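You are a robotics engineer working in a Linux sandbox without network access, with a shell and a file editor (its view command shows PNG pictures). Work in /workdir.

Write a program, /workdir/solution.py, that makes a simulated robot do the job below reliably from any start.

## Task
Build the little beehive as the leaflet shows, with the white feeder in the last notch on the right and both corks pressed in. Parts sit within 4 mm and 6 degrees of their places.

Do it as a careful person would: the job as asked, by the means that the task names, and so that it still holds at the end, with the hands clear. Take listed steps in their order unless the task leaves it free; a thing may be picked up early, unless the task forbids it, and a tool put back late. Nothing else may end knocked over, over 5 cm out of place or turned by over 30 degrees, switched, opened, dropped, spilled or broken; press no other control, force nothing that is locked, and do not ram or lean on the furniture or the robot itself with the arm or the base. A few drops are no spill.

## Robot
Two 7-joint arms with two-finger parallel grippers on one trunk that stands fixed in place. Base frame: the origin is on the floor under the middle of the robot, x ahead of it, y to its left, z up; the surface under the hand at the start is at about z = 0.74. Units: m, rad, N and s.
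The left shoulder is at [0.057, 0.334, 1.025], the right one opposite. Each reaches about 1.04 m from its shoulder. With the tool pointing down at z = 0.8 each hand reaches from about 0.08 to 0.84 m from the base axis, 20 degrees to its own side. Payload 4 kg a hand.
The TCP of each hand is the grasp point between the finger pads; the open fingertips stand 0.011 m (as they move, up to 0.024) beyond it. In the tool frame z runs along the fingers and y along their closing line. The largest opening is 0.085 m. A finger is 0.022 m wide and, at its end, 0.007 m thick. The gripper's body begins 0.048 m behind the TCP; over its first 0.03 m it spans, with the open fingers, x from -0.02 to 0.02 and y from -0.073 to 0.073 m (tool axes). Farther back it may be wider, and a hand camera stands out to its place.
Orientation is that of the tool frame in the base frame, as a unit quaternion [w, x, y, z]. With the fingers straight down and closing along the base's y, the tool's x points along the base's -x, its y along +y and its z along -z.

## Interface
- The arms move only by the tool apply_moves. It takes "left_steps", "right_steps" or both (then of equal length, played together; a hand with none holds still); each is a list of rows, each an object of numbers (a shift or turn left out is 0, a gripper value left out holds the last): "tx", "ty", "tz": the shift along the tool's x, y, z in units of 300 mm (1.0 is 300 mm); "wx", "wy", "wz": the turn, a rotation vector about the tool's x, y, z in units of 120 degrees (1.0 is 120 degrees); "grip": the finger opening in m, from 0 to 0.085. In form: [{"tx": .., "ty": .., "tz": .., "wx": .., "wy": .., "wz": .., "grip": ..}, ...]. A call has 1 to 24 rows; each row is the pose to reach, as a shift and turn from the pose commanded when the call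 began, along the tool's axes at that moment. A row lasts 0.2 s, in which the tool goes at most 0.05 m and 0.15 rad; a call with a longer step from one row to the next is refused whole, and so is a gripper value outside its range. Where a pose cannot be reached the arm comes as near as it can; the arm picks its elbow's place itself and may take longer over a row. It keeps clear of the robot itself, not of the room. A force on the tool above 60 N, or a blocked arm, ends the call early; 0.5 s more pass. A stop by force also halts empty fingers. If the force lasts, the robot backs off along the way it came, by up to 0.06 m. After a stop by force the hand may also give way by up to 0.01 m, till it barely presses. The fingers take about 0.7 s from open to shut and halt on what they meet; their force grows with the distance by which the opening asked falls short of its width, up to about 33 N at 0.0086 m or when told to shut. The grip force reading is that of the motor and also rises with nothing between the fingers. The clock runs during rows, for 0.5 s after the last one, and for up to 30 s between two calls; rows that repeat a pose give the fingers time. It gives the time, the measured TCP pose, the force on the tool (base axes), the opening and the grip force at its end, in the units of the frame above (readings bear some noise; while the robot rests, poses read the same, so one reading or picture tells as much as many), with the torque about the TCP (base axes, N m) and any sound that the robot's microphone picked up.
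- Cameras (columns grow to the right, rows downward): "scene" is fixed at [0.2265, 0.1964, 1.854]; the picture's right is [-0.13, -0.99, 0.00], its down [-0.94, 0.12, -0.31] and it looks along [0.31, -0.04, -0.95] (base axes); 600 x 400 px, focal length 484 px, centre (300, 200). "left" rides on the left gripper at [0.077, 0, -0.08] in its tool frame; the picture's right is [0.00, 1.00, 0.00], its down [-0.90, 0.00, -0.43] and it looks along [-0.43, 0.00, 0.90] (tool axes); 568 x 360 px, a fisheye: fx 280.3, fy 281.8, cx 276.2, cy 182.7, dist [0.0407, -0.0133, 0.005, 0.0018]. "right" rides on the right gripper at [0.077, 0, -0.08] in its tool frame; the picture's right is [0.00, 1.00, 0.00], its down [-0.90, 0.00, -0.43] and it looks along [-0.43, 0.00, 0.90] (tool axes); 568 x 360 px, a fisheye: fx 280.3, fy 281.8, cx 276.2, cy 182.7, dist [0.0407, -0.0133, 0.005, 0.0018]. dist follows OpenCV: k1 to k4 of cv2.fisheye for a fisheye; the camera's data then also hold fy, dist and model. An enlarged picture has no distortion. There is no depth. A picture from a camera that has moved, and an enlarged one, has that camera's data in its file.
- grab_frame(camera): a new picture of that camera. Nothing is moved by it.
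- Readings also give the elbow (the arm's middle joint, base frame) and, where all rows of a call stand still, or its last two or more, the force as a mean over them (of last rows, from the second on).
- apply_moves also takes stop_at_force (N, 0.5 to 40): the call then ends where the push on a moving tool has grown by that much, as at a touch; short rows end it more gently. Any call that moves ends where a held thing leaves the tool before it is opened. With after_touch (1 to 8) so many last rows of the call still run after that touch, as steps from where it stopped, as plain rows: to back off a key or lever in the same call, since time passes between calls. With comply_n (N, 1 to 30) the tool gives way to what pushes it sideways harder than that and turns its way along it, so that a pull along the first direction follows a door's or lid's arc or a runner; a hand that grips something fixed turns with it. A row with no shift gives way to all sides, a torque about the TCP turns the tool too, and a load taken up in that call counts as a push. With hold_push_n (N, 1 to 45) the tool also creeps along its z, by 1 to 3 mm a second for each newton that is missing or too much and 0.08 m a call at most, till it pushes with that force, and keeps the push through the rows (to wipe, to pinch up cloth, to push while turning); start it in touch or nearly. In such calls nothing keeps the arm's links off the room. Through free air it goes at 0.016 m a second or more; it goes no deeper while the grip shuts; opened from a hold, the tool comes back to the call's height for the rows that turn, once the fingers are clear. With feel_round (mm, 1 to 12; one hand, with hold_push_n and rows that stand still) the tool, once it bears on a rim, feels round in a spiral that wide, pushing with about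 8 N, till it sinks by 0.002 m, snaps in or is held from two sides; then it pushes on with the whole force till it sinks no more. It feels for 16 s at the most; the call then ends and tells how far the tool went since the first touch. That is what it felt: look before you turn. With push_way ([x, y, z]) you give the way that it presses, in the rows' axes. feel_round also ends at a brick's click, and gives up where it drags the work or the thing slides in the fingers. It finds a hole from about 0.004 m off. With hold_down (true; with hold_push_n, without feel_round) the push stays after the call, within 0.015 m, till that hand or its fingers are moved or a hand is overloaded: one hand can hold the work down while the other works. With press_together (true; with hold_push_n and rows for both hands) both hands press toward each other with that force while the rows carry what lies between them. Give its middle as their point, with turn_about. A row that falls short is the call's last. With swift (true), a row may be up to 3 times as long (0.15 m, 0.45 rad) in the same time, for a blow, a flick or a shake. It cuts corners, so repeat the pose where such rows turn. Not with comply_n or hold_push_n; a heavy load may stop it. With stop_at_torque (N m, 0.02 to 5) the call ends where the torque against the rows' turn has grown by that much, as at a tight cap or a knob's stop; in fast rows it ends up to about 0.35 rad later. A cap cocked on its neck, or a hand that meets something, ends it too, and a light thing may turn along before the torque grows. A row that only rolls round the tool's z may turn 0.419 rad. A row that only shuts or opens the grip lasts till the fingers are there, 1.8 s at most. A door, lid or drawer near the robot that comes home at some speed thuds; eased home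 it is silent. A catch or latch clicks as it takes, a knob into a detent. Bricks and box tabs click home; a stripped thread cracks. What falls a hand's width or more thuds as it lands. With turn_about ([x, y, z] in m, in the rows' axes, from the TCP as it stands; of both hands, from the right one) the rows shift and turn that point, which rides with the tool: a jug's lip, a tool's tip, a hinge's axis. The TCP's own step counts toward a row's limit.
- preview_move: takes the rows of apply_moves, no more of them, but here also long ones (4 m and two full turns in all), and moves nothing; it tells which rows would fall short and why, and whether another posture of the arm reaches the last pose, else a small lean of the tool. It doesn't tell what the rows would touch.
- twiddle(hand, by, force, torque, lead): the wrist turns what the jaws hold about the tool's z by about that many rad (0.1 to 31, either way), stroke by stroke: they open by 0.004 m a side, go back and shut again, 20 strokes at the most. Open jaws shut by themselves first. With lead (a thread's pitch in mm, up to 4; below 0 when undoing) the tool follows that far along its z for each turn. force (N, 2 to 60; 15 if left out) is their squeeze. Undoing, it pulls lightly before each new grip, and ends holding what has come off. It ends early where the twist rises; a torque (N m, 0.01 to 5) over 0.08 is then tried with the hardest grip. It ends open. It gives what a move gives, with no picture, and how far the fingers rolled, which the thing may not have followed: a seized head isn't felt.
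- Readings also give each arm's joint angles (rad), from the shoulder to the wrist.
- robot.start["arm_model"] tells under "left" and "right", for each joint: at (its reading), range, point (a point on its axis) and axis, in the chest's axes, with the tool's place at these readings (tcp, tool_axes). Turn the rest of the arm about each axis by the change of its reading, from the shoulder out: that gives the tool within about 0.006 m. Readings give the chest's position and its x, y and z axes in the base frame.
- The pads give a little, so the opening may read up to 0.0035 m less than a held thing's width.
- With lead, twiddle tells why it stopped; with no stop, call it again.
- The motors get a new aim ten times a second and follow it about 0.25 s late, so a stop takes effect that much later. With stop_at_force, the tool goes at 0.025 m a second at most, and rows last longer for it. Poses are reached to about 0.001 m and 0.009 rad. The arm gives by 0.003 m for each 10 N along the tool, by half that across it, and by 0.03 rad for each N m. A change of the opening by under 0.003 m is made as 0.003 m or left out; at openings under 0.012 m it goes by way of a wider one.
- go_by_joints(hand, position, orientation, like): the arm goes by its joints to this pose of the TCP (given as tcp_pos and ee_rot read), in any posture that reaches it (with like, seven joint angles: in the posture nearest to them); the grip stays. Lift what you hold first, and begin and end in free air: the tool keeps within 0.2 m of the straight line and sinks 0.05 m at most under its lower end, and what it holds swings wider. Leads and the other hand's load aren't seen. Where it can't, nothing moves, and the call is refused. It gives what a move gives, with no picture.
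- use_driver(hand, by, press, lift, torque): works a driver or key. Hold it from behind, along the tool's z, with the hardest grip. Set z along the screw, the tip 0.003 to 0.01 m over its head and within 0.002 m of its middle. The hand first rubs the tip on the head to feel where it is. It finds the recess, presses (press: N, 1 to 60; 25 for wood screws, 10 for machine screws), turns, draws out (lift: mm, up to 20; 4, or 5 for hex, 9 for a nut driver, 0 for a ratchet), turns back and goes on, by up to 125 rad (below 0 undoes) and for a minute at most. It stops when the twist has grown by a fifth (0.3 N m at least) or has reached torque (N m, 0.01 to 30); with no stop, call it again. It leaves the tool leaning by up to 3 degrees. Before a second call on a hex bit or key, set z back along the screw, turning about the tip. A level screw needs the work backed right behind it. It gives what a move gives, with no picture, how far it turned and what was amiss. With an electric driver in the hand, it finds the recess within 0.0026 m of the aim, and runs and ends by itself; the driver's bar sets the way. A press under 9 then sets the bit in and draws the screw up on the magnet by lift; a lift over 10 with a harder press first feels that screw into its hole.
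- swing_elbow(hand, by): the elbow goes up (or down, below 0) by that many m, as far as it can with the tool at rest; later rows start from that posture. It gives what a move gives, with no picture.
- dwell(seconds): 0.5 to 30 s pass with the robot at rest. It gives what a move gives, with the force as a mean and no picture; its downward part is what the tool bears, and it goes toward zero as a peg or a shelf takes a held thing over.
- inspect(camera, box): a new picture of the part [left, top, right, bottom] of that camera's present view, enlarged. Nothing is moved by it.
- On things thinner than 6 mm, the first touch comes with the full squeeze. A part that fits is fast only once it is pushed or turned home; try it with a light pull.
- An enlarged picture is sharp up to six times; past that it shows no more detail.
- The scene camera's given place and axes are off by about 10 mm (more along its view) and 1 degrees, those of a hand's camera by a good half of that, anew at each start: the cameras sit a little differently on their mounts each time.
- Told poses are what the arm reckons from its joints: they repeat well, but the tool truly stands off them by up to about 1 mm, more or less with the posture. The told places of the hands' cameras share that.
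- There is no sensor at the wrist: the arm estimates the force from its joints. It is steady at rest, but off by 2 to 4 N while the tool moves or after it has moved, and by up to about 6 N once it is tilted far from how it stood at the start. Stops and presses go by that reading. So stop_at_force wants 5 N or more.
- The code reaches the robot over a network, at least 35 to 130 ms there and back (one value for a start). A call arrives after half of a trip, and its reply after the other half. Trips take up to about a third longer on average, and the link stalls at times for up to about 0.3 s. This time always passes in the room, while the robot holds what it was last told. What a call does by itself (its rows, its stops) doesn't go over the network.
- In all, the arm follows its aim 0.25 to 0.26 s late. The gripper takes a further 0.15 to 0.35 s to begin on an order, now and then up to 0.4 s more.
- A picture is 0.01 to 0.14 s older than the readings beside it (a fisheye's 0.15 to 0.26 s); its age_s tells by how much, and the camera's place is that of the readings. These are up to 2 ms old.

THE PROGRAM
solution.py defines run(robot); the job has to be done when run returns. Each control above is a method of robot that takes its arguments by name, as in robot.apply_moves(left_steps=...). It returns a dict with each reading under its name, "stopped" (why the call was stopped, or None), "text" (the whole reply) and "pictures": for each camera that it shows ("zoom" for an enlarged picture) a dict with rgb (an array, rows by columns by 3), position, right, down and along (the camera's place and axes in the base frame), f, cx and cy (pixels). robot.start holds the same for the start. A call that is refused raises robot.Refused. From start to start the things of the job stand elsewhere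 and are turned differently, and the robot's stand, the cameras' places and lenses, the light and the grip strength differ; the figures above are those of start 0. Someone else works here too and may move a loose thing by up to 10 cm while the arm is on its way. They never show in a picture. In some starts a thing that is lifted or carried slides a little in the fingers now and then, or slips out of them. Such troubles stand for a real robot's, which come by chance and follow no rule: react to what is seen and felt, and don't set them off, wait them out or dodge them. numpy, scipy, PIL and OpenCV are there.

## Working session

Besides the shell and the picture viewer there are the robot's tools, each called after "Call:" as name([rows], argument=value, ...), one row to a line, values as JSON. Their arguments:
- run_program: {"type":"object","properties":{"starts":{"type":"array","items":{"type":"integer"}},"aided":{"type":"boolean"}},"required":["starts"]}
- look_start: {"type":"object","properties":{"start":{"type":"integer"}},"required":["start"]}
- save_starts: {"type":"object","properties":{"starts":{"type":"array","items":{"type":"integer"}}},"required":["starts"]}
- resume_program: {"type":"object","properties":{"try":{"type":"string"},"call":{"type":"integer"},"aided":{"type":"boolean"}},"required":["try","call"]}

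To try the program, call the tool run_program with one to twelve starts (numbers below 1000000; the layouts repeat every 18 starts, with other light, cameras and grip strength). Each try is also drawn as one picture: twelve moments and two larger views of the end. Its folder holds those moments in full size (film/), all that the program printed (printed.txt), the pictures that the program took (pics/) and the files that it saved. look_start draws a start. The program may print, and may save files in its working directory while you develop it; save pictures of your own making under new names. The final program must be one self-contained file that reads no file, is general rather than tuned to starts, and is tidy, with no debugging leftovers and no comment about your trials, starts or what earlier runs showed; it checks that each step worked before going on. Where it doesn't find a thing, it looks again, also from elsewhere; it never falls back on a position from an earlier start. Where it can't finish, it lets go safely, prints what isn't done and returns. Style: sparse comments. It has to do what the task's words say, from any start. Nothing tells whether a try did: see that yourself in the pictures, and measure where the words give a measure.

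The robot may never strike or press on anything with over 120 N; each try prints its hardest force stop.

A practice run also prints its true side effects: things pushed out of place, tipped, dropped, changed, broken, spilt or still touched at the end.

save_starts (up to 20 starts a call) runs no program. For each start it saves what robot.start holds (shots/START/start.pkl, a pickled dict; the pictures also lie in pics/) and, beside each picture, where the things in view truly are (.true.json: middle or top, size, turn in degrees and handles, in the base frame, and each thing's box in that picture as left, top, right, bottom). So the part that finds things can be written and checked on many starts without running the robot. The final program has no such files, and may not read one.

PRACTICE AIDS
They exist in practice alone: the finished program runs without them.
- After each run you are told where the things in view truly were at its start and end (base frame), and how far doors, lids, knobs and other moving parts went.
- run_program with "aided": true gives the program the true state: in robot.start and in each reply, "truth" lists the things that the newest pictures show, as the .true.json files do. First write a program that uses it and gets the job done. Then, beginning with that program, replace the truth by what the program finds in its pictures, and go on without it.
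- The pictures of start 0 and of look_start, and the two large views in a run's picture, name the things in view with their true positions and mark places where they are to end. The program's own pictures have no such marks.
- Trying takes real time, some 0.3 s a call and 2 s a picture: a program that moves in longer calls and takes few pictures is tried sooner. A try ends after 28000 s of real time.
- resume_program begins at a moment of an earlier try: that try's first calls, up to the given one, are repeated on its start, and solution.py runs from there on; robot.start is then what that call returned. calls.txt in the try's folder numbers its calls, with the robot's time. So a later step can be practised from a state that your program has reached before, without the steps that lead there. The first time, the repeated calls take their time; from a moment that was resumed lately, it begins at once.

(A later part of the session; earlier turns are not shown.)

```bash
cd /workdir && sed -n 1790,2322p solution.py
```

```text
    return best


# ---------------------------------------------------------------- carrying a part

IN_HAND, ON_TABLE = (0.0005, 0.001, 0.0015, 0.005, 0.004, 0.005), (0.002, 0.002, 0.0008, 0.002, 0.002, 0.01)
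SLIDES = [k * np.array([0.003, 0, 0.004, 0, 0.06, 0]) for k in (1, 2.5, 4)]
ROLLS = [(0.0007, 0.0012, 0.001, 0, 0.02, 0), (0.002, 0.001, 0.002, 0, 0.15, 0), (0.003, 0.001, 0.004, 0, 0.3, 0)]
NUDGES = np.array([(0, 0), (0, 0), (1.2, 0), (-1.2, 0), (0, 1), (0, -1), (2.2, 0.5), (-2.2, -0.5), (3.2, 0), (-3.2, 0)])


def sideways(part, T):
    """How far the part's underside lies beside where it would at that pose."""
    shape = part.shape
    corners = shape.middle + shape.half * np.array([(a, b, -1) for a, b in CORNERS])
    return np.linalg.norm((apply(T, corners) - apply(part.T, corners))[:, :2], axis=1).max()


def plumb_in(tool):
    """The way, in the tool's axes, in which its weight would slide a part between the pads."""
    return unit(tool[2, :3] * [-1, 0, -1])


def lowest_tip(R):
    """From the TCP to where the closed fingertips first touch a level face."""
    return R[:3, :3] @ [-np.clip(0.06 * R[2, 0], -0.009, 0.009), 0, fingertip(0)]


def refit(belief, views, others, rivals=(), spreads=(), enough=0.7):
    """Fits one body to pictures; if that is poor, rival poses and ever wider searches compete, at a handicap."""
    body, start, trials = belief.body, belief.body.T, []

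    def attempt(T, handicap, doubt=0, spread=None):
        body.T = T
        if spread is not None:
            polish(body, views, others, spread, belief.axes, belief.pivot, 6, max(600, int(2e5 * spread[0])))
        loose = Belief(body, np.maximum(belief.doubt, doubt), belief.axes, belief.pivot)
        fit([loose if handicap else belief], views, others, (2, 1.5, 1, 0.7, 0.7))
        if rivals and handicap and body.kind in WALLS and belief.doubt[4] == IN_HAND[4]:
            # Seen edge on, a wall may seem to have swung, which it seldom does unless it was bumped.
            handicap += min(2.5 * gap(body.T, belief.T)[1], 0.08)
        trials.append((evidence(body, views, others), handicap, body.T))
        marks, handicap, body.T = max(trials, key=lambda t: (t[0] - 0.3).sum() / (max(len(t[0]), len(trials[0][0])) + 8) - t[1])
        body.quality = marks.sum() / (len(marks) + 8)
        return body.quality >= (max(enough, 0.7) if handicap else enough)
    done = attempt(start, 0)
    for rival in rivals if body.quality < 0.85 else ():
        done = attempt(rival, 0.1, (0, 0, 0, 0, 0.02, 0))
    for spread in map(np.array, spreads):
        done = done or attempt(start, 0 if spread[0] < MM else 0.14 if rivals else 0.05, 0.2 * spread, spread)


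class Carry:
    """One job: a part is taken, brought over its place, let in and released."""

    def __init__(self, bench, job):
        self.bench, self.job = bench, job
        self.arm, self.part, self.grasp = job.arm, job.part, job.grasp
        self.origin, self.taken, self.held, self.plumb = None, None, None, None
        self.side_views, self.bumped = [], False
        self.trusted, bench.recounted = bench.recounted, False
        self.expected = 0.6 if job.part.kind == "cork" else 0.87

    def spot(self, wide):
        """Looks at the part where it stands."""
        view, others = self.bench.look(self.arm), self.bench.without(self.part)
        seen = self.part.put(self.part.T)
        refit(Belief(seen, wide * np.array([0.002, 0.002, 0.001, 0.015, 0.015, 0.04])), [view], others)
        for free in (False, True):
            if seen.quality < SURE + 0.06 or wide == 1 and not free:
                trial = settle(self.part.put(self.part.T), [view], others, wide, free)
                if trial.quality > seen.quality + (0.05 if gap(trial.T, seen.T)[1] < 1 or self.part.kind == "cork" else -0.03):
                    seen = trial
        for seat in seats_near(self.part, self.bench.hive):
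            trial = self.part.put(seat)
            refit(Belief(trial, SEATED), [view], others)
            if trial.quality > seen.quality - 0.08:
                seen = trial
        if self.side_views and seen.quality > CLOSE:
            both = seen.put(seen.T)
            fit([Belief(both, (0.003, 0.003, 0.002, 0.03, 0.03, 0.04))], [view, *self.side_views], others)
            if quality(both, [view], others) > seen.quality - 0.15 and quality(both, self.side_views, others) > SEEN:
                seen.T = both.T
        # A part that was moved along its length still matches in part.
        if seen.quality < (CLOSE if self.trusted else max(CLOSE, self.expected - 0.15)):
            raise Lost(f"the {self.part.kind} is not where it was")
        self.part.T, self.expected = seen.T, seen.quality
        return view

    def look_aside(self, hover):
        """Takes a picture with the wrist rolled, since one alone tells little of a thin or tilted part's distance."""
        obstacles = [TABLE_TOP, self.bench.clutter, *self.bench.things, *self.bench.robot_parts(self.arm)]
        points, options = apply(self.part.T, thin(self.part.shape.face, 60)), []
        for roll in (1.5, -1.5, 1.1, -1.1, 0.7, -0.7):
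            T = backed(hover, 0.01) @ turn(EZ * roll)
            q = self.arm.solve(T)
            free = min(room(hand_at(between(T, hover, share), OPEN), obstacles) for share in (0, 0.25, 0.5, 0.75))
            if q is not None and abs(q - self.arm.solve(hover))[6] < 2 and free > 0.022:
                hidden = [b.shape.hides(apply(inv(b.T) @ T, LENS), apply(inv(b.T), points)) for b in self.bench.without(self.part)]
                options.append((np.any(hidden, axis=0).mean() - 0.3 * abs(roll), T))
        if options:
            with contextlib.suppress(Blocked):
                self.bench.go(self.arm, min(options, key=lambda option: option[0])[1])
                self.side_views = [self.bench.look(self.arm)]

    def approach(self):
        """Hovers over the part; tells whether a close look bears out the plan."""
        before = self.part.T
        hover = backed(before @ self.grasp.T, HOVER)
        if self.part.kind == "gate" or before[2, 2] < 0.97:
            self.look_aside(hover)
        self.bench.go(self.arm, hover)
        view = self.spot(1.0)
        if not self.trusted and self.bench.forget_absent([view]):
            self.bench.recount(self.part.middle)
            return False
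        return self.still_fits(before)

    def still_fits(self, before):
        found = holds(self.bench, self.part.kind, self.part.T, lift_of(self.part), self.bench.without(self.part),
                      [(self.arm, self.grasp)])
        for hold in found.values():
            self.job = self.job._replace(take=hold.opening)
        return bool(found) and gap(before, self.part.T)[1] < 0.4

    def take(self):
        arm, part = self.arm, self.part
        arm.grip(self.job.take)
        for far in (0.04, 0.034, 0.012, 0):
            aim = backed(part.T @ self.grasp.T, far)
            if not arm.feel(aim, pace=0.005 if far else 0.002) and gap(arm.pose, aim)[0] > 3 * MM:
                raise Trouble(f"the fingers met something beside the {part.kind}")
            if far == 0.04:
                before = part.T
                self.spot(0.4)
                if apart(before, part.T, 0.002, 0.03) and not self.still_fits(before):
                    raise Trouble(f"the {part.kind} lies otherwise than it seemed")
        arm.grip(0)
        if abs(arm.opening - self.grasp.width) > (11 * MM if self.grasp.rough else min(3.5 * MM, 0.7 * self.grasp.width)):
            raise Trouble(f"the fingers did not close on the {part.kind}")
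        error = inv(arm.pose) @ part.T @ self.grasp.T
        self.taken = self.held = pose(error[:3, 3] * [1, 0, 1], rot(rotvec(error) * EY)) @ inv(self.grasp.T)
        part.T, part.quality, self.plumb = arm.pose @ self.held, 0.7 * (part.kind != "gate"), plumb_in(arm.pose)

    def lift(self):
        """Lifts the part clear; if it leans in a holder's slot it is righted first, since it would wedge there."""
        arm, part, others = self.arm, self.part, self.bench.without(self.part)
        holders = [b for b in others if b.kind in ("rack", "strip") and part.T[2, 2] > 0.85 and room(part, [b]) < 2 * MM]
        foot, lean = apply(part.T, (TABLE + 0.02 - part.T[2, 3]) * EZ), np.cross(part.T[:3, 2], EZ)
        start, rise = arm.pose, lift_of(part) * EZ
        for most in (0.04, 0.1) if holders and norm(lean) > 0.03 else ():
            T = nudged(arm.pose, np.r_[MM * EZ, unit(lean) * min(norm(lean), most)], foot)
            if all(arm.solve(P) is not None and room(hand_at(P, arm.opening), others) > 0 for P in (T, shifted(T, rise))):
                start = T
        self.origin = Place(TABLE_TOP, inv(TABLE_TOP.T) @ start @ self.held, rise[2] / MM - 20)
        way = [start] * apart(start, arm.pose, MM, 0.01) + [shifted(start, rise)]
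        if not (arm.feel(*way, force=12) or arm.feel(way[-1], force=12)):
            raise Trouble(f"the {part.kind} does not come free")
        if any(self.came_along(holder, rise, foot) for holder in holders):
            arm.feel(start)
            self.check_grip()
            self.release(self.job.take)
            raise Trouble(f"the {part.kind} sticks in its holder")

    def came_along(self, holder, rise, foot):
        self.check_grip()
        views, others = [self.bench.look(self.arm)], self.bench.without(holder)
        stayed, risen = holder.put(holder.T), holder.put(shifted(holder.T, rise))
        refit(Belief(stayed, ON_TABLE), views, others, spreads=[(0.004, 0.004, 0, 0, 0, 0.03)], enough=SEEN)
        if stayed.quality < SEEN:
            refit(Belief(risen, FREE, pivot=foot + rise), views, others, spreads=[(0.002, 0.002, 0.004, 0.08, 0.08, 0.02)])
        return risen.quality > max(CLOSE, stayed.quality + 0.1)

    def check_grip(self):
        if self.arm.opening < 0.5 * self.grasp.width:
            raise Slipped(f"the {self.part.kind} slipped out")
        self.part.T = self.arm.pose @ self.held

    def rivals(self, pivot):
        """Other poses that the held part may have: as it was taken, a little aside, or swung or slid between the pads."""
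        part, tool = self.part, self.arm.pose
        pads = apply(tool, [(x * MM, 0, fingertip(self.grasp.width) - z * MM) for x in range(-10, 11, 4) for z in range(0, 20, 4)])
        ways = [self.plumb, plumb_in(tool)][:1 + (norm(self.plumb - plumb_in(tool)) > 0.15)]
        steps = [2 * EY] + [3 * EX, 6 * EX] * (part.kind != "cork")
        aside = [shifted(part.T, s * MM * tool[:3, :3] @ step) for step in steps for s in (1, -1)]
        swung = [nudged(part.T, np.r_[0, 0, 0, s * angle * tool[:3, 1]], pivot) for angle in (0.06, 0.13, 0.21) for s in (1, -1)]
        slid = [shifted(part.T, far * MM * tool[:3, :3] @ way) for way in ways for far in (3, 6, 9, 12, 15, 18, 22)]
        slid = [T for T in slid if part.shape.distance(apply(inv(T), pads)).min() < 2.5 * MM]
        return [tool @ inv(self.grasp.T), *aside, *swung, *slid]

    def sight(self, place, wide=False):
        """Measures the held part, which may have slid, and its place in one picture."""
        self.check_grip()
        bench, part, tool = self.bench, self.part, self.arm.pose
        views = [bench.look(self.arm)]
        pads = apply(tool, (fingertip(self.grasp.width) - 0.008) * EZ)
        axes = tool[:3, :3] @ np.c_[np.cross(EY, self.plumb), EY, self.plumb]
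        doubt = np.array(IN_HAND) * ([3, 1, 1, 1, 6, 1] if self.bumped else [1, 1, 1, 1, 3, 1] if self.side_views else 1)
        rivals, slides, enough = self.rivals(pads), SLIDES, 0.75 if self.bumped else max(CLOSE, part.quality - 0.15)
        if part.kind == "gate" and self.grasp.edge_on:
            rivals, enough = rivals[:1], CLOSE
        if part.kind == "cork":
            doubt, slides, enough = np.maximum(doubt, (0, 0, 0, 0, 0.02, 0)), ROLLS, max(enough, 0.62)
        refit(Belief(part, doubt, axes, pads, tool @ self.taken), views, bench.without(part), rivals, slides, enough)
        self.held = inv(tool) @ part.T
        if apart(self.held, self.taken, 0.003, 0.04) or self.bumped:
            self.taken, self.bumped = self.held, False
        group = bench.hive if place.host in bench.hive else [place.host]
        if place.host is not TABLE_TOP and part.kind != "roof":
            whole = joined(group)
            refit(Belief(whole, ON_TABLE, pivot=place.aim()[:3, 3], T=levelled(whole.T)), views, bench.without(*group),
                  spreads=[(0.004, 0.004, 0, 0, 0, 0.02)] * wide)
            if wide and whole.quality < CLOSE - 0.05:
                raise Trouble(f"the {place.host.kind} is not where it was")
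            carry(group, whole.T)
            if place.host is not group[0]:
                refit(Belief(place.host, (0.001, 0.001, 0.0002, 0.003, 0.001, 0.005), pivot=place.aim()[:3, 3]), views,
                      bench.without(place.host))

    def tool_at(self, place, offset):
        return place.aim(offset) @ inv(self.held)

    def line_up(self, place, stops):
        for k, stop in enumerate(stops):
            for attempt in range(4):
                if (k or attempt) and not self.arm.feel(self.tool_at(place, stop), pace=0.004):
                    return False
                self.sight(place, wide=k == 0)
                if sideways(self.part, place.aim(stop)) < (0.6 if k == len(stops) - 1 else 1.5 if k else 3) * MM:
                    break
        return True

    def let_in(self, place, nudge):
        """Lowers the part from just above its mouth; tells whether it came down to its seat."""
        def lower(level, pace, force=TOUCH):
            free = self.arm.feel(self.tool_at(place, place.stops[-1] * level / top + nudge), pace=pace, force=force)
            self.check_grip()
            return free
        top, slack = place.stops[-1, 2], 0.003 if self.part.kind == "screen" else 0.004
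        for k, level in enumerate(np.linspace(top - 0.011, 0.005, int(top / 0.04) + 2) if top > 0.02 else ()):
            before = self.held
            if not lower(level, 0.005 if k else 0.0015):
                return False
            self.sight(place)
            if apart(before, self.held, 0.005, 0.06):
                return False
        for force in (TOUCH, TOUCH + 5):
            lower(-0.0035 if self.part.kind == "gate" else -0.008, 0.0015, force)
            if self.height(place) < slack:
                self.sight(place)
                return self.height(place) < slack + MM and gap(self.part.T, place.aim())[1] < 0.1
        return False

    def height(self, place):
        return self.part.T[2, 3] - place.aim()[2, 3]

    def bring(self, place):
        self.check_grip()
        self.bench.go(self.arm, self.tool_at(place, place.stops[0]), self.part)
        if self.grasp.rough:
            self.arm.feel(self.tool_at(place, -0.005 * EZ), pace=0.002)
            return
        # A miss is likeliest along the line of sight.
        x, y, _ = np.abs(apply(inv(place.host.T) @ self.arm.pose, LENS) - place.local[:3, 3])
        for nudge in MM * NUDGES @ ([EX, EY] if x > y else [EY, EX]):
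            if self.line_up(place, place.stops + nudge) and self.let_in(place, nudge):
                return
            self.check_grip()
            if place.host is TABLE_TOP and self.height(place) < 0.01:
                return
            self.bumped = True
            self.arm.feel(shifted(self.arm.pose, (place.stops[0, 2] - self.height(place)) * EZ), force=15)
            if self.part.kind in WALLS and place is not self.origin and norm(rotvec(self.held @ self.grasp.T)) > 0.12:
                raise Trouble(f"the {self.part.kind} has swung in the fingers")
        raise Trouble(f"the {self.part.kind} does not go in")

    def release(self, opening):
        self.held = None
        if self.arm.force[2] > TOUCH:
            # An arm that still presses would sink as the fingers open.
            self.arm.move(self.arm.pose)
        self.arm.grip(opening)
        if self.arm.opening > opening + 2.5 * MM:
            self.arm.grip(self.arm.opening + 5 * MM)
        if room(hand_at(self.arm.pose, OPEN), [TABLE_TOP, *self.bench.things]) < 0.05:
            clear = backed(self.arm.pose, HOVER)
            self.arm.feel(backed(self.arm.pose, 0.03), force=10)
            self.arm.move(clear)
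        self.arm.grip(OPEN)

    def check_seat(self):
        """Looks where the released part stayed, and which way round."""
        part, aim = self.part, self.part.T
        enough = {"cork": CLOSE, "post": 0.55, "gate": 0.6}.get(part.kind, 0.74)
        view, others = self.bench.look(self.arm), self.bench.without(part)
        trials = [part.put(T) for T in (look_alikes(part.put(aim))[:4] if part.kind in ("post", "front") else [aim])]
        for trial in trials:
            refit(Belief(trial, SEATED), [view], others, enough=enough,
                  spreads=[(0.004, 0.004, 0.004, 0.04, 0.04, 0.04)] * 2 * (trial is trials[0]))
        seen = max(trials, key=lambda t: (evidence(t, [view], others) - 0.4).sum() + 8 * (t is trials[0]))
        if seen.quality < min(SEEN, enough):
            raise Lost(f"the {part.kind} is not seen in its place")
        part.T = seen.T

    def run(self):
        place = self.job.place
        self.take()
        self.lift()
        self.bring(place)
        self.release(self.job.leave)
        self.part.T = place.rest(self.part.kind)
        if place.host in self.bench.hive:
            self.check_seat()

    def holding(self):
        return self.held is not None and self.arm.opening > 0.5 * self.grasp.width

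    def abandon(self):
        """Sets a held part back where it came from, and frees the hand."""
        with contextlib.suppress(Trouble):
            if self.holding():
                self.bring(self.origin)
                self.release(self.job.take)
        with contextlib.suppress(Trouble):
            if self.holding():
                self.arm.feel(shifted(self.arm.pose, (TABLE - self.arm.pose[2, 3]) * EZ))
                self.part.T = self.arm.pose @ self.held
        if self.arm.opening < OPEN - 0.003:
            self.release(self.job.take)


# ---------------------------------------------------------------- the whole job

def perform(bench, job):
    """Tries a job; tells whether it went without trouble."""
    carrying = Carry(bench, job)
    try:
        if job.part.kind == "roof":
            bench.measure_hive(job.arm, job.place.aim(job.place.stops[0]) @ job.grasp.T)
        if not carrying.approach():
            return False
        if job.place.host in bench.hive:
            tick_off(bench, job.part.kind)
        if job.part not in bench.hive[1:]:
            carrying.run()
        return True
    except Trouble as trouble:
        if isinstance(trouble, Lost):
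            last = job.arm.pose[:3, 3] if isinstance(trouble, Slipped) else job.part.middle
            carrying.release(job.take)
            bench.find_anew(job.part, last, job.place.rest(job.part.kind))
        else:
            carrying.abandon()
            job.grasp.cost += 1.5 if isinstance(trouble, Blocked) else 0.4
            bench.find_anew(job.part)
            if carrying.origin:
                bench.recount(job.place.aim()[:3, 3])
        return False


def push_clear(bench, part):
    """Pushes a part with the closed fingertips toward where the fingers can get round it."""
    others, options = [bench.clutter, *bench.without(part)], []
    faces, now = apply(part.T, part.shape.face) - part.middle, min(room(part, others), MM)
    for way, far in itertools.product((R[0] for R in spins(12)), (0.015, 0.03, 0.06, 0.1)):
        free = min(room(part.put(shifted(part.T, d * way)), others) for d in np.arange(0.01, far + 0.015, 0.01))
        if free < now - 0.5 * MM or np.linalg.norm((bench.spots - part.middle - far * way)[:, :2], axis=1).min() > 0.06:
            continue
        after = least_cost(holds(bench, part.kind, shifted(part.T, far * way), lift_of(part), others))
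        behind, stroke = np.r_[part.middle[:2], TABLE] + ((faces @ way).min() - 0.017) * way, (far + 0.01) * way
        if clearance(behind[None], np.zeros(1), bench.hive[:1]) < 0.005:
            behind[2] += DECK * MM
        if behind[2] > part.middle[2] + faces[:, 2].max() - 2.5 * MM:
            continue
        for arm, roll in itertools.product(bench.arms, spins(12)):
            for tilt in (0, 0.3, 0.6):
                R = arm.facing(behind, tilt) @ roll
                T = pose(behind - lowest_tip(R), R)
                path = [shifted(T, d + 0.006 * EZ) for d in (0.06 * EZ, 0, stroke / 2, stroke, stroke + 0.06 * EZ)]
                if all(arm.solve(P) is not None for P in path) and room(hand_at(T, 0), [part]) > 2 * MM:
                    margin = min(room(hand_at(P, 0), others, 0.012) for P in path)
                    if margin > 3 * MM:
                        options.append((min(after, 10) + tilt + 0.01 / margin + 5 * far - 40 * free, arm, T, stroke))
                        break
    if not options:
        raise Trouble(f"no way was found to take the {part.kind}")
    _, arm, T, stroke = min(options, key=lambda option: option[0])
    arm.grip(0)
    bench.go(arm, shifted(T, 0.06 * EZ))
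    if arm.feel(shifted(T, 0.006 * EZ)):
        arm.feel(shifted(T, -0.008 * EZ), pace=0.001)
        arm.move(shifted(arm.pose, MM * EZ))
        arm.feel(shifted(arm.commanded, stroke))
        arm.move(shifted(arm.pose, -0.1 * stroke))
    arm.move(shifted(arm.pose, 0.06 * EZ))
    arm.grip(OPEN)


def outlook(bench, kind, T):
    """What will stand on the table when a kind's turn comes, with the floor at that pose, and the kind's slots."""
    hive = [Body("floor", T)]
    for earlier in itertools.takewhile(kind.__ne__, SLOTS):
        hive += [Body(earlier, slot[0].aim()) for slot in empty_slots(earlier, hive)]
    gone = {kind, *(b.kind for b in hive)}
    return hive + [b for b in bench.things if b.kind not in gone], empty_slots(kind, hive)


def in_reach(bench, T, spare):
    """Whether the arms can fill all slots of a hive that stands at that pose, or a little farther off."""
    for kind in ("gate", "back", "front", "side", *HANGERS, "roof"):
        later, slots = outlook(bench, kind, shifted(T, spare * EX))
        among = None
        for part in bench.loose(kind)[:1] * (kind != "gate"):
            among = holds(bench, kind, part.T, lift_of(part), later) or None
        if not all(any(least_cost(reach(bench, kind, place, later, among)) < 8 for place in slot) for slot in slots):
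            return False
    return True


def draw_near(bench):
    """Sets the floor a little nearer if a slot of the hive would be out of reach."""
    for _ in range(3):
        floor = bench.hive[0]
        if in_reach(bench, floor.T, 0.002):
            return
        others = bench.without(floor)
        takes, job = holds(bench, "floor", floor.T, lift_of(floor), others), None
        moves = itertools.product((0.015, 0.03, 0.044, 0.07, 0.1), (0, 0.5, -0.5, 1, -1, 1.5, -1.5), (0, 0.2, -0.2, 0.45, -0.45))
        for far, heading, angle in sorted(moves, key=lambda move: move[0] + 0.05 * abs(move[2])):
            T = nudged(levelled(floor.T), np.r_[-far * rot(EZ * heading)[0], EZ * angle], floor.T[:3, 3])
            if room(floor.put(T), others) > 0.008 and in_reach(bench, T, 0.012):
                place = Place(TABLE_TOP, inv(TABLE_TOP.T) @ T, 2)
                job = cheapest(pair_up(floor, takes, place, reach(bench, "floor", place, others, takes)))
                if job:
                    break
        if not job:
            return
        if perform(bench, job):
            bench.find_anew(floor)
        if not bench.hive:
            raise Trouble("the floor was not found")


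def clear_early(bench, kind):
    """Moves small parts aside if the growing hive would shut them in, or if they rest on the walls."""
    for _ in range(4):
        (later, slots), jobs = outlook(bench, kind, bench.hive[0].T), []
        for part in bench.loose(kind):
            now, then = (holds(bench, kind, part.T, lift_of(part), things) for things in (bench.without(part), later))
            if least_cost(then) > least_cost(now) + 0.5 or room(part, [b for b in bench.things if b.kind in WALLS]) < 2 * MM:
                jobs.append(detour(bench, part, now, [reach(bench, kind, place, later) for place in slots[0]], later))
        if not any(jobs):
            return
        perform(bench, cheapest(jobs))


def tick_off(bench, kind):
    """Counts the parts that were seen in their slots as built in; gives the slots that are still empty."""
    for part, place in itertools.product(bench.loose(kind), itertools.chain(*empty_slots(kind, bench.hive))):
        if part not in bench.hive and sits(part, place.rest(kind)):
            part.T = place.rest(kind)
            bench.hive.append(part)
    return empty_slots(kind, bench.hive)


def assemble(bench):
    """Fills the first empty slot in the leaflet's order, again and again."""
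    tries, stuck = Counter(), False
    while True:
        kind, slots = next(((kind, slots) for kind in SLOTS for slots in [tick_off(bench, kind)] if slots), (None, None))
        if not slots:
            return
        tries[kind] += 1
        if tries[kind] > 10 + 4 * COUNTS[kind]:
            raise Trouble(f"too many tries with the {kind}")
        if not bench.loose(kind):
            bench.recount()
            if not bench.loose(kind):
                raise Trouble(f"a {kind} was not found")
            continue
        job = plan(bench, bench.loose(kind), slots[:1] if kind == "frame" else slots)
        if job:
            perform(bench, job)
        else:
            if stuck:
                push_clear(bench, bench.loose(kind)[0])
            bench.find_anew(bench.loose(kind)[0])
        stuck = not job


def press(bench, cork):
    """Presses a cork with the closed fingertips until it snaps home, or sinks no further."""
    others = bench.without(cork)
    found = holds(bench, "cork", cork.T, 0.04, others)
    if not found:
        raise Trouble("a cork is out of reach")
    arm, grasp = min(found, key=lambda key: found[key].cost + 10 * key[1].T[2, 2])
    for force in (32, 32, 40, 40):
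        hover = backed(cork.T @ grasp.T, HOVER)
        bench.go(arm, hover)
        seen = settle(cork.put(cork.T), [bench.look(arm)], others, 0.6)
        if seen.quality < CLOSE:
            bench.recount(cork.middle)
            continue
        top = pose(np.r_[seen.T[:2, 3], cork.T[2, 3] + 0.022] - lowest_tip(hover), hover[:3, :3])
        arm.grip(0)
        arm.move(shifted(top, 0.016 * EZ))
        firm = not arm.feel(shifted(top, -0.03 * EZ), pace=0.002, force=force)
        snapped, proud = "snap" in arm.heard, arm.pose[2, 3] - top[2, 3]
        arm.move(shifted(top, 0.016 * EZ), hover)
        arm.grip(OPEN)
        if snapped or firm and force == 40 and proud < 3 * MM:
            return
    raise Trouble("a cork is not pressed home")


def run(robot):
    bench, problem = Bench(robot), None
    try:
        bench.survey()
        draw_near(bench)
        for kind in ("gate", "cork"):
            clear_early(bench, kind)
        assemble(bench)
        for cork in bench.hive[:-3:-1]:
            press(bench, cork)
    except Trouble as trouble:
        problem = trouble
    for arm in bench.arms:
        with contextlib.suppress(Trouble):
            bench.park(arm)
    left = [f"{n} x {kind}" for kind in SLOTS for n in [COUNTS[kind] - sum(b.kind == kind for b in bench.hive)] if n]
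    print(f"Stopped: {problem}. Not done: {', '.join([*left, 'pressing the corks'])}." if problem else "The hive is built.")
```

Call:
run_program(starts=[296,297,298,299,300,301,302,303,304,305])

```text
start 296: the program ran to its end; ended at 1331 s after 773 calls; force stops 0; side effects: none; picture: runs/033_start296/film.png
truly, at the start (base frame, m): hive floor middle [0.552, 0.0, 0.753], turned -90.0 degrees; floor screen middle [0.368, -0.034, 0.748], turned -67.0 degrees; corner post middle [0.695, 0.305, 0.807], turned -1.0 degrees; corner post middle [0.441, 0.159, 0.807], turned 94.0 degrees; corner post middle [0.496, 0.454, 0.807], turned 42.0 degrees; corner post middle [0.697, 0.444, 0.807], turned 63.0 degrees; hive front middle [0.377, 0.259, 0.796], turned -88.0 degrees; hive back middle [0.53, 0.265, 0.796], turned -88.0 degrees; hive side middle [0.43, 0.261, 0.796], turned -88.0 degrees; hive side middle [0.48, 0.263, 0.796], turned -88.0 degrees; entrance gate middle [0.408, 0.415, 0.743], turned 120.0 degrees; comb frame middle [0.408, -0.218, 0.804], turned -86.0 degrees; comb frame middle [0.411, -0.258, 0.804], turned -86.0 degrees; comb frame middle [0.414, -0.298, 0.804], turned -86.0 degrees; comb frame middle [0.417, -0.338, 0.804], turned -86.0 degrees; comb frame middle [0.42, -0.378, 0.804], turned -86.0 degrees
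truly, at the end (base frame, m): hive floor middle [0.552, 0.0, 0.753], turned -90.0 degrees; floor screen middle [0.57, 0.0, 0.768], turned -90.0 degrees; corner post middle [0.502, 0.097, 0.819], turned -90.0 degrees; corner post middle [0.638, -0.097, 0.819], turned 90.0 degrees; corner post middle [0.502, -0.097, 0.819], turned 0.0 degrees; corner post middle [0.638, 0.097, 0.819], turned -180.0 degrees; hive front middle [0.496, 0.0, 0.816], turned -90.0 degrees; hive back middle [0.641, 0.0, 0.816], turned -90.0 degrees; hive side middle [0.57, -0.1, 0.816], turned 180.0 degrees; hive side middle [0.57, 0.1, 0.816], turned -180.0 degrees; entrance gate middle [0.484, 0.001, 0.8], turned -90.0 degrees; comb frame middle [0.57, 0.07, 0.834], turned -90.0 degrees; comb frame middle [0.571, 0.042, 0.834], turned -90.0 degrees; comb frame middle [0.571, 0.014, 0.834], turned -90.0 degrees; comb frame middle [0.57, -0.041, 0.834], turned -90.0 degrees; comb frame middle [0.57, -0.014, 0.834], turned -90.0 degrees
The hive is built.

start 297: the program ran to its end; ended at 1269 s after 730 calls; force stops 0; side effects: none; picture: runs/033_start297/film.png
truly, at the start (base frame, m): hive floor middle [0.499, 0.079, 0.753], turned -91.0 degrees; floor screen middle [0.322, 0.126, 0.748], turned -108.0 degrees; corner post middle [0.477, 0.519, 0.807], turned 112.0 degrees; corner post middle [0.645, 0.264, 0.807], turned 89.0 degrees; corner post middle [0.365, 0.496, 0.807], turned -89.0 degrees; corner post middle [0.672, 0.399, 0.807], turned -140.0 degrees; hive front middle [0.345, 0.374, 0.796], turned -91.0 degrees; hive back middle [0.498, 0.37, 0.796], turned -91.0 degrees; hive side middle [0.398, 0.372, 0.796], turned -91.0 degrees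; hive side middle [0.448, 0.371, 0.796], turned -91.0 degrees; entrance gate middle [0.669, 0.104, 0.743], turned -40.0 degrees; comb frame middle [0.357, -0.131, 0.804], turned -89.0 degrees; comb frame middle [0.358, -0.171, 0.804], turned -89.0 degrees; comb frame middle [0.358, -0.211, 0.804], turned -89.0 degrees; comb frame middle [0.359, -0.251, 0.804], turned -89.0 degrees; comb frame middle [0.359, -0.291, 0.804], turned -89.0 degrees
truly, at the end (base frame, m): hive floor middle [0.499, 0.079, 0.753], turned -91.0 degrees; floor screen middle [0.517, 0.079, 0.768], turned -91.0 degrees; corner post middle [0.447, -0.017, 0.819], turned -1.0 degrees; corner post middle [0.583, -0.02, 0.819], turned 89.0 degrees; corner post middle [0.45, 0.177, 0.819], turned -90.0 degrees; corner post middle [0.587, 0.174, 0.819], turned 179.0 degrees; hive front middle [0.443, 0.08, 0.816], turned -91.0 degrees; hive back middle [0.588, 0.077, 0.816], turned -91.0 degrees; hive side middle [0.519, 0.179, 0.816], turned 179.0 degrees; hive side middle [0.516, -0.022, 0.816], turned 179.0 degrees; entrance gate middle [0.431, 0.081, 0.8], turned -91.0 degrees; comb frame middle [0.519, 0.149, 0.834], turned -91.0 degrees; comb frame middle [0.518, 0.121, 0.834], turned -91.0 degrees; hive roof middle [0.517, 0.078, 0.89], turned -91.0 degrees; feed hole cork middle [0.485, 0.149, 0.899], turned -130.0 degrees; feed hole cork middle [0.55, 0.008, 0.899], turned -162.0 degrees
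The hive is built.

start 298: the program ran to its end; ended at 1410 s after 808 calls; force stops 0; side effects: none; picture: runs/033_start298/film.png
truly, at the start (base frame, m): hive floor middle [0.598, 0.037, 0.753], turned -89.0 degrees; floor screen middle [0.415, 0.043, 0.748], turned -96.0 degrees; corner post middle [0.771, 0.273, 0.807], turned -10.0 degrees; corner post middle [0.743, 0.479, 0.807], turned 179.0 degrees; corner post middle [0.761, 0.018, 0.807], turned 41.0 degrees; corner post middle [0.743, 0.132, 0.807], turned 140.0 degrees; hive front middle [0.429, 0.369, 0.796], turned -105.0 degrees; hive back middle [0.577, 0.33, 0.796], turned -105.0 degrees; hive side middle [0.48, 0.355, 0.796], turned -105.0 degrees; hive side middle [0.529, 0.343, 0.796], turned -105.0 degrees; entrance gate middle [0.489, 0.2, 0.743], turned -107.0 degrees; comb frame middle [0.479, -0.179, 0.804], turned -97.0 degrees; comb frame middle [0.474, -0.219, 0.804], turned -97.0 degrees; comb frame middle [0.469, -0.259, 0.804], turned -97.0 degrees; comb frame middle [0.464, -0.298, 0.804], turned -97.0 degrees; comb frame middle [0.459, -0.338, 0.804], turned -97.0 degrees
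truly, at the end (base frame, m): hive floor middle [0.598, 0.037, 0.753], turned -89.0 degrees; floor screen middle [0.615, 0.038, 0.768], turned -89.0 degrees; corner post middle [0.549, -0.061, 0.819], turned 1.0 degrees; corner post middle [0.547, 0.133, 0.819], turned -90.0 degrees; corner post middle [0.685, -0.059, 0.819], turned 91.0 degrees; corner post middle [0.683, 0.135, 0.819], turned -180.0 degrees; hive front middle [0.541, 0.036, 0.816], turned -89.0 degrees; hive back middle [0.686, 0.038, 0.816], turned -89.0 degrees; hive side middle [0.615, 0.137, 0.816], turned -179.0 degrees; hive side middle [0.617, -0.063, 0.816], turned -179.0 degrees; entrance gate middle [0.529, 0.035, 0.8], turned -89.0 degrees; comb frame middle [0.615, 0.107, 0.834], turned -90.0 degrees; comb frame middle [0.615, 0.079, 0.834], turned -90.0 degrees; comb frame middle [0.615, 0.051, 0.834], turned -89.0 degrees; comb frame middle [0.616, 0.023, 0.834], turned -90.0 degrees; comb frame middle [0.616, -0.005, 0.834], turned -89.0 degrees
The hive is built.

start 299: the program ran to its end; ended at 1448 s after 835 calls; force stops 0; side effects: none; picture: runs/033_start299/film.png
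truly, at the start (base frame, m): hive floor middle [0.523, 0.077, 0.753], turned -98.0 degrees; floor screen middle [0.311, 0.123, 0.748], turned -84.0 degrees; corner post middle [0.651, 0.464, 0.807], turned 134.0 degrees; corner post middle [0.417, 0.522, 0.807], turned -72.0 degrees; corner post middle [0.5, 0.56, 0.807], turned 152.0 degrees; corner post middle [0.432, 0.284, 0.807], turned -27.0 degrees; hive front middle [0.321, 0.405, 0.796], turned -87.0 degrees; hive back middle [0.474, 0.413, 0.796], turned -87.0 degrees; hive side middle [0.374, 0.408, 0.796], turned -87.0 degrees; hive side middle [0.424, 0.411, 0.796], turned -87.0 degrees; entrance gate middle [0.759, 0.19, 0.743], turned 148.0 degrees; comb frame middle [0.373, -0.15, 0.804], turned -88.0 degrees; comb frame middle [0.374, -0.19, 0.804], turned -88.0 degrees; comb frame middle [0.375, -0.23, 0.804], turned -88.0 degrees; comb frame middle [0.377, -0.27, 0.804], turned -88.0 degrees; comb frame middle [0.378, -0.31, 0.804], turned -88.0 degrees
truly, at the end (base frame, m): hive floor middle [0.523, 0.077, 0.753], turned -98.0 degrees; floor screen middle [0.541, 0.074, 0.768], turned -98.0 degrees; corner post middle [0.595, -0.031, 0.819], turned 82.0 degrees; corner post middle [0.487, 0.18, 0.819], turned -98.0 degrees; corner post middle [0.622, 0.161, 0.819], turned 172.0 degrees; corner post middle [0.46, -0.012, 0.819], turned -8.0 degrees; hive front middle [0.468, 0.085, 0.816], turned -98.0 degrees; hive back middle [0.611, 0.065, 0.816], turned -98.0 degrees; hive side middle [0.555, 0.173, 0.816], turned 172.0 degrees; hive side middle [0.528, -0.024, 0.816], turned 172.0 degrees; entrance gate middle [0.455, 0.086, 0.8], turned -98.0 degrees; comb frame middle [0.551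, 0.144, 0.834], turned -98.0 degrees; comb frame middle [0.547, 0.117, 0.834], turned -98.0 degrees; comb frame middle [0.543, 0.089, 0.834], turned -98.0 degrees; comb frame middle [0.539, 0.061, 0.834], turned -98.0 degrees; comb frame middle [0.535, 0.034, 0.834], turned -98.0 degrees
The hive is built.

start 300: the program ran to its end; ended at 1298 s after 746 calls; force stops 0; side effects: none; picture: runs/033_start300/film.png
truly, at the start (base frame, m): hive floor middle [0.513, -0.075, 0.753], turned -96.0 degrees; floor screen middle [0.313, 0.039, 0.748], turned -97.0 degrees; corner post middle [0.617, 0.459, 0.807], turned 109.0 degrees; corner post middle [0.653, 0.277, 0.807], turned 39.0 degrees; corner post middle [0.392, 0.325, 0.807], turned 52.0 degrees; corner post middle [0.487, 0.362, 0.807], turned -78.0 degrees; hive front middle [0.325, 0.217, 0.796], turned -94.0 degrees; hive back middle [0.478, 0.207, 0.796], turned -94.0 degrees; hive side middle [0.378, 0.213, 0.796], turned -94.0 degrees; hive side middle [0.428, 0.21, 0.796], turned -94.0 degrees; entrance gate middle [0.52, 0.182, 0.763], turned 73.0 degrees; comb frame middle [0.361, -0.294, 0.804], turned -86.0 degrees; comb frame middle [0.364, -0.334, 0.804], turned -86.0 degrees; comb frame middle [0.366, -0.374, 0.804], turned -86.0 degrees; comb frame middle [0.369, -0.414, 0.804], turned -86.0 degrees; comb frame middle [0.372, -0.454, 0.804], turned -86.0 degrees
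truly, at the end (base frame, m): hive floor middle [0.513, -0.075, 0.753], turned -96.0 degrees; floor screen middle [0.531, -0.077, 0.768], turned -96.0 degrees; corner post middle [0.609, 0.013, 0.819], turned 174.0 degrees; corner post middle [0.454, -0.166, 0.819], turned -6.0 degrees; corner post middle [0.589, -0.18, 0.819], turned 84.0 degrees; corner post middle [0.473, 0.027, 0.819], turned -95.0 degrees; hive front middle [0.458, -0.069, 0.816], turned -96.0 degrees; hive back middle [0.602, -0.083, 0.816], turned -96.0 degrees; hive side middle [0.522, -0.176, 0.816], turned 174.0 degrees; hive side middle [0.542, 0.023, 0.816], turned 174.0 degrees; entrance gate middle [0.445, -0.068, 0.8], turned -96.0 degrees; comb frame middle [0.53, -0.09, 0.834], turned -96.0 degrees; comb frame middle [0.527, -0.118, 0.834], turned -96.0 degrees; comb frame middle [0.533, -0.063, 0.834], turned -96.0 degrees; comb frame middle [0.536, -0.034, 0.834], turned -96.0 degrees; comb frame middle [0.538, -0.007, 0.834], turned -96.0 degrees
The hive is built.

start 301: the program ran to its end; ended at 1344 s after 760 calls; force stops 0; side effects: none; picture: runs/033_start301/film.png
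truly, at the start (base frame, m): hive floor middle [0.492, 0.013, 0.753], turned 90.0 degrees; floor screen middle [0.293, 0.031, 0.748], turned -142.0 degrees; corner post middle [0.592, 0.365, 0.807], turned 83.0 degrees; corner post middle [0.601, 0.504, 0.807], turned -17.0 degrees; corner post middle [0.38, 0.503, 0.807], turned 75.0 degrees; corner post middle [0.221, 0.367, 0.807], turned -134.0 degrees; hive front middle [0.309, 0.311, 0.796], turned -91.0 degrees; hive back middle [0.462, 0.309, 0.796], turned -91.0 degrees; hive side middle [0.362, 0.31, 0.796], turned -91.0 degrees; hive side middle [0.412, 0.309, 0.796], turned -91.0 degrees; entrance gate middle [0.643, 0.121, 0.743], turned 132.0 degrees; comb frame middle [0.307, -0.189, 0.804], turned -82.0 degrees; comb frame middle [0.312, -0.229, 0.804], turned -82.0 degrees; comb frame middle [0.318, -0.268, 0.804], turned -82.0 degrees; comb frame middle [0.324, -0.308, 0.804], turned -82.0 degrees; comb frame middle [0.33, -0.348, 0.804], turned -82.0 degrees
truly, at the end (base frame, m): hive floor middle [0.492, 0.013, 0.753], turned 90.0 degrees; floor screen middle [0.473, 0.012, 0.768], turned -90.0 degrees; corner post middle [0.542, -0.084, 0.819], turned 90.0 degrees; corner post middle [0.405, 0.109, 0.819], turned -90.0 degrees; corner post middle [0.406, -0.085, 0.819], turned 0.0 degrees; corner post middle [0.542, 0.11, 0.819], turned -180.0 degrees; hive front middle [0.548, 0.012, 0.816], turned 90.0 degrees; hive back middle [0.403, 0.013, 0.816], turned -90.0 degrees; hive side middle [0.473, 0.112, 0.816], turned 180.0 degrees; hive side middle [0.474, -0.087, 0.816], turned -180.0 degrees; entrance gate middle [0.561, 0.012, 0.8], turned 90.0 degrees; comb frame middle [0.474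, -0.058, 0.834], turned -90.0 degrees; comb frame middle [0.474, -0.03, 0.834], turned -90.0 degrees; comb frame middle [0.474, -0.002, 0.834], turned -90.0 degrees; comb frame middle [0.473, 0.055, 0.834], turned 90.0 degrees; comb frame middle [0.474, 0.027, 0.834], turned 90.0 degrees
The hive is built.

start 302: the program ran to its end; ended at 1329 s after 752 calls; force stops 0; side effects: none; picture: runs/033_start302/film.png
truly, at the start (base frame, m): hive floor middle [0.547, 0.11, 0.753], turned 16.0 degrees; floor screen middle [0.33, 0.147, 0.748], turned 4.0 degrees; corner post middle [0.52, 0.577, 0.807], turned -124.0 degrees; corner post middle [0.495, 0.303, 0.803], turned 177.0 degrees; corner post middle [0.676, 0.445, 0.807], turned 134.0 degrees; corner post middle [0.642, 0.377, 0.807], turned -79.0 degrees; hive front middle [0.312, 0.388, 0.796], turned -91.0 degrees; hive back middle [0.461, 0.386, 0.796], turned -91.0 degrees; hive side middle [0.365, 0.387, 0.796], turned -91.0 degrees; hive side middle [0.415, 0.387, 0.796], turned -91.0 degrees; entrance gate middle [0.66, 0.57, 0.743], turned 20.0 degrees; comb frame middle [0.362, -0.082, 0.804], turned -91.0 degrees; comb frame middle [0.361, -0.122, 0.804], turned -91.0 degrees; comb frame middle [0.36, -0.162, 0.804], turned -91.0 degrees; comb frame middle [0.36, -0.202, 0.804], turned -91.0 degrees; comb frame middle [0.359, -0.242, 0.804], turned -91.0 degrees
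truly, at the end (base frame, m): hive floor middle [0.547, 0.11, 0.753], turned 16.0 degrees; floor screen middle [0.542, 0.128, 0.768], turned 16.0 degrees; corner post middle [0.617, 0.22, 0.819], turned -164.0 degrees; corner post middle [0.468, 0.036, 0.819], turned 16.0 degrees; corner post middle [0.655, 0.089, 0.819], turned 106.0 degrees; corner post middle [0.43, 0.166, 0.819], turned -74.0 degrees; hive front middle [0.563, 0.057, 0.816], turned 16.0 degrees; hive back middle [0.522, 0.196, 0.816], turned -164.0 degrees; hive side middle [0.447, 0.1, 0.816], turned -74.0 degrees; hive side middle [0.639, 0.156, 0.816], turned -74.0 degrees; entrance gate middle [0.566, 0.045, 0.8], turned 16.0 degrees; comb frame middle [0.475, 0.109, 0.834], turned 16.0 degrees; comb frame middle [0.502, 0.116, 0.834], turned 16.0 degrees; comb frame middle [0.528, 0.124, 0.834], turned 16.0 degrees; comb frame middle [0.556, 0.131, 0.834], turned 16.0 degrees; comb frame middle [0.583, 0.139, 0.834], turned 16.0 degrees
The hive is built.

start 303: the program ran to its end; ended at 1501 s after 826 calls; force stops 0; side effects: none; picture: runs/033_start303/film.png
truly, at the start (base frame, m): hive floor middle [0.557, -0.015, 0.753], turned -91.0 degrees; floor screen middle [0.374, -0.025, 0.748], turned 180.0 degrees; corner post middle [0.759, 0.51, 0.755], turned 117.0 degrees; corner post middle [0.609, 0.509, 0.807], turned -99.0 degrees; corner post middle [0.327, 0.291, 0.807], turned 87.0 degrees; corner post middle [0.338, 0.131, 0.807], turned -106.0 degrees; hive front middle [0.411, 0.272, 0.796], turned -96.0 degrees; hive back middle [0.563, 0.256, 0.796], turned -96.0 degrees; hive side middle [0.464, 0.266, 0.796], turned -96.0 degrees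; hive side middle [0.513, 0.261, 0.796], turned -96.0 degrees; entrance gate middle [0.797, 0.041, 0.743], turned -84.0 degrees; comb frame middle [0.397, -0.22, 0.804], turned -84.0 degrees; comb frame middle [0.401, -0.26, 0.804], turned -84.0 degrees; comb frame middle [0.405, -0.299, 0.804], turned -84.0 degrees; comb frame middle [0.409, -0.339, 0.804], turned -84.0 degrees; comb frame middle [0.413, -0.379, 0.804], turned -84.0 degrees
truly, at the end (base frame, m): hive floor middle [0.557, -0.015, 0.753], turned -91.0 degrees; floor screen middle [0.575, -0.016, 0.768], turned -91.0 degrees; corner post middle [0.505, -0.111, 0.819], turned -1.0 degrees; corner post middle [0.644, 0.08, 0.819], turned 179.0 degrees; corner post middle [0.641, -0.114, 0.819], turned 89.0 degrees; corner post middle [0.509, 0.083, 0.819], turned -91.0 degrees; hive front middle [0.501, -0.014, 0.816], turned -91.0 degrees; hive back middle [0.646, -0.016, 0.816], turned -91.0 degrees; hive side middle [0.573, -0.115, 0.816], turned 179.0 degrees; hive side middle [0.577, 0.084, 0.816], turned 179.0 degrees; entrance gate middle [0.488, -0.014, 0.8], turned -91.0 degrees; comb frame middle [0.576, 0.055, 0.834], turned -91.0 degrees; comb frame middle [0.575, 0.027, 0.834], turned -91.0 degrees; comb frame middle [0.575, -0.001, 0.834], turned -91.0 degrees; comb frame middle [0.575, -0.057, 0.834], turned -91.0 degrees; comb frame middle [0.575, -0.029, 0.834], turned -91.0 degrees
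The hive is built.

start 304: the program ran to its end; ended at 1363 s after 791 calls; force stops 0; side effects: none; picture: runs/033_start304/film.png
truly, at the start (base frame, m): hive floor middle [0.621, 0.107, 0.753], turned 87.0 degrees; floor screen middle [0.408, 0.117, 0.748], turned 47.0 degrees; corner post middle [0.544, 0.578, 0.807], turned 151.0 degrees; corner post middle [0.61, 0.605, 0.807], turned -68.0 degrees; corner post middle [0.719, 0.359, 0.807], turned -133.0 degrees; corner post middle [0.468, 0.485, 0.807], turned -101.0 degrees; hive front middle [0.395, 0.317, 0.796], turned -80.0 degrees; hive back middle [0.546, 0.343, 0.796], turned -80.0 degrees; hive side middle [0.447, 0.326, 0.796], turned -80.0 degrees; hive side middle [0.497, 0.335, 0.796], turned -80.0 degrees; entrance gate middle [0.704, 0.5, 0.743], turned -4.0 degrees; comb frame middle [0.409, -0.122, 0.804], turned -92.0 degrees; comb frame middle [0.408, -0.162, 0.804], turned -92.0 degrees; comb frame middle [0.406, -0.202, 0.804], turned -92.0 degrees; comb frame middle [0.404, -0.242, 0.804], turned -92.0 degrees; comb frame middle [0.402, -0.282, 0.804], turned -92.0 degrees
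truly, at the end (base frame, m): hive floor middle [0.621, 0.107, 0.753], turned 87.0 degrees; floor screen middle [0.603, 0.108, 0.768], turned 87.0 degrees; corner post middle [0.665, 0.007, 0.819], turned 88.0 degrees; corner post middle [0.529, 0.015, 0.819], turned -4.0 degrees; corner post middle [0.677, 0.201, 0.819], turned 175.0 degrees; corner post middle [0.541, 0.209, 0.819], turned -93.0 degrees; hive front middle [0.676, 0.103, 0.816], turned 87.0 degrees; hive back middle [0.532, 0.112, 0.816], turned -93.0 degrees; hive side middle [0.609, 0.208, 0.816], turned -3.0 degrees; hive side middle [0.597, 0.008, 0.816], turned 176.0 degrees; entrance gate middle [0.689, 0.103, 0.8], turned 87.0 degrees; comb frame middle [0.599, 0.038, 0.834], turned -94.0 degrees; comb frame middle [0.6, 0.065, 0.834], turned -94.0 degrees; comb frame middle [0.601, 0.094, 0.834], turned -93.0 degrees; comb frame middle [0.604, 0.122, 0.834], turned -94.0 degrees; comb frame middle [0.605, 0.15, 0.834], turned -94.0 degrees
The hive is built.

start 305: the program ran to its end; ended at 418 s after 197 calls; force stops 0; side effects: none; picture: runs/033_start305/film.png
truly, at the start (base frame, m): hive floor middle [0.651, -0.063, 0.753], turned -89.0 degrees; floor screen middle [0.442, 0.049, 0.748], turned -93.0 degrees; corner post middle [0.679, 0.185, 0.823], turned 92.0 degrees; corner post middle [0.74, 0.097, 0.807], turned -105.0 degrees; corner post middle [0.776, 0.341, 0.807], turned -163.0 degrees; corner post middle [0.761, 0.405, 0.807], turned 159.0 degrees; hive front middle [0.442, 0.316, 0.796], turned -118.0 degrees; hive back middle [0.577, 0.243, 0.796], turned -118.0 degrees; hive side middle [0.489, 0.291, 0.796], turned -118.0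 degrees; hive side middle [0.533, 0.267, 0.796], turned -118.0 degrees; entrance gate middle [0.532, 0.107, 0.743], turned 102.0 degrees; comb frame middle [0.456, -0.244, 0.804], turned -90.0 degrees; comb frame middle [0.456, -0.284, 0.804], turned -90.0 degrees; comb frame middle [0.456, -0.324, 0.804], turned -90.0 degrees; comb frame middle [0.456, -0.364, 0.804], turned -90.0 degrees; comb frame middle [0.456, -0.404, 0.804], turned -90.0 degrees
truly, at the end (base frame, m): hive floor middle [0.651, -0.063, 0.753], turned -89.0 degrees; floor screen middle [0.668, -0.063, 0.768], turned -89.0 degrees; corner post middle [0.735, 0.035, 0.819], turned -179.0 degrees; corner post middle [0.599, 0.033, 0.819], turned -89.0 degrees; corner post middle [0.809, 0.04, 0.755], turned 33.0 degrees; corner post middle [0.602, -0.161, 0.819], turned 1.0 degrees; hive front middle [0.442, 0.316, 0.796], turned -118.0 degrees; hive back middle [0.577, 0.243, 0.796], turned -118.0 degrees; hive side middle [0.489, 0.291, 0.796], turned -118.0 degrees; hive side middle [0.533, 0.267, 0.796], turned -118.0 degrees; entrance gate middle [0.532, 0.107, 0.743], turned 102.0 degrees; comb frame middle [0.456, -0.244, 0.804], turned -90.0 degrees; comb frame middle [0.456, -0.284, 0.804], turned -90.0 degrees; comb frame middle [0.456, -0.324, 0.804], turned -90.0 degrees; comb frame middle [0.456, -0.364, 0.804], turned -90.0 degrees; comb frame middle [0.456, -0.404, 0.804], turned -90.0 degrees
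Stopped: no way was found to take the post. Not done: 1 x post, 2 x side, 1 x back, 1 x front, 1 x gate, 5 x frame, 1 x feeder, 1 x roof, 2 x cork, pressing the corks.
```

```bash
cd /workdir && cat ends.py | head -40; timeout 120 python3 ends.py 033_; cp v/m.png v/m033.png; ls runs/033_start305; ls runs/033_start305/pics | grep png | tr '\n' ' '
```

```text
# ends.py prefix : last hand picture before the press and the film's last moment of each run
import sys,cv2,glob,numpy as np,re
ims=[]
for d in sorted(glob.glob('runs/'+sys.argv[1]+'*')):
    if 'built' not in open(d+'/printed.txt').read(): continue
    z=sorted(glob.glob(d+'/pics/*_zoom.png'),key=lambda p:int(re.search(r'(\d+)_zoom',p)[1]))
    a=cv2.resize(cv2.imread(z[-1]),(300,300),interpolation=cv2.INTER_AREA)
    b=cv2.imread(sorted(glob.glob(d+'/film/*.png'))[-1]); b=cv2.resize(b,(450,300),interpolation=cv2.INTER_AREA)
    im=np.hstack([a,b]); cv2.putText(im,d[-3:],(5,22),0,0.7,(255,255,0),2); ims.append(im)
while len(ims)%2: ims.append(0*ims[0])
cv2.imwrite('v/m.png',np.vstack([np.hstack(ims[i:i+2]) for i in range(0,len(ims),2)]))
calls.txt
film
film.png
pics
printed.txt
solution.py
000_left.png 000_right.png 000_scene.png 006_zoom.png 008_zoom.png 011_zoom.png 013_zoom.png 016_zoom.png 018_zoom.png 022_zoom.png 024_zoom.png 026_zoom.png 030_zoom.png 033_zoom.png 036_zoom.png 039_zoom.png 045_zoom.png 047_zoom.png 050_zoom.png 052_zoom.png 055_zoom.png 058_zoom.png 061_zoom.png 064_zoom.png 066_zoom.png 071_zoom.png 074_zoom.png 085_zoom.png 087_zoom.png 089_zoom.png 091_zoom.png 097_zoom.png 105_zoom.png 108_zoom.png 118_zoom.png 120_zoom.png 123_zoom.png 125_zoom.png 127_zoom.png 129_zoom.png 131_zoom.png 137_zoom.png 139_zoom.png 143_zoom.png 153_zoom.png 155_zoom.png 157_zoom.png 159_zoom.png 161_zoom.png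 167_zoom.png 169_zoom.png 173_zoom.png 185_zoom.png 187_zoom.png 189_zoom.png 191_zoom.png 194_zoom.png 197_zoom.png 203_zoom.png 208_zoom.png 210_zoom.png 212_zoom.png 214_zoom.png 216_zoom.png 218_zoom.png 220_zoom.png 226_zoom.png 228_zoom.png 230_zoom.png 
```

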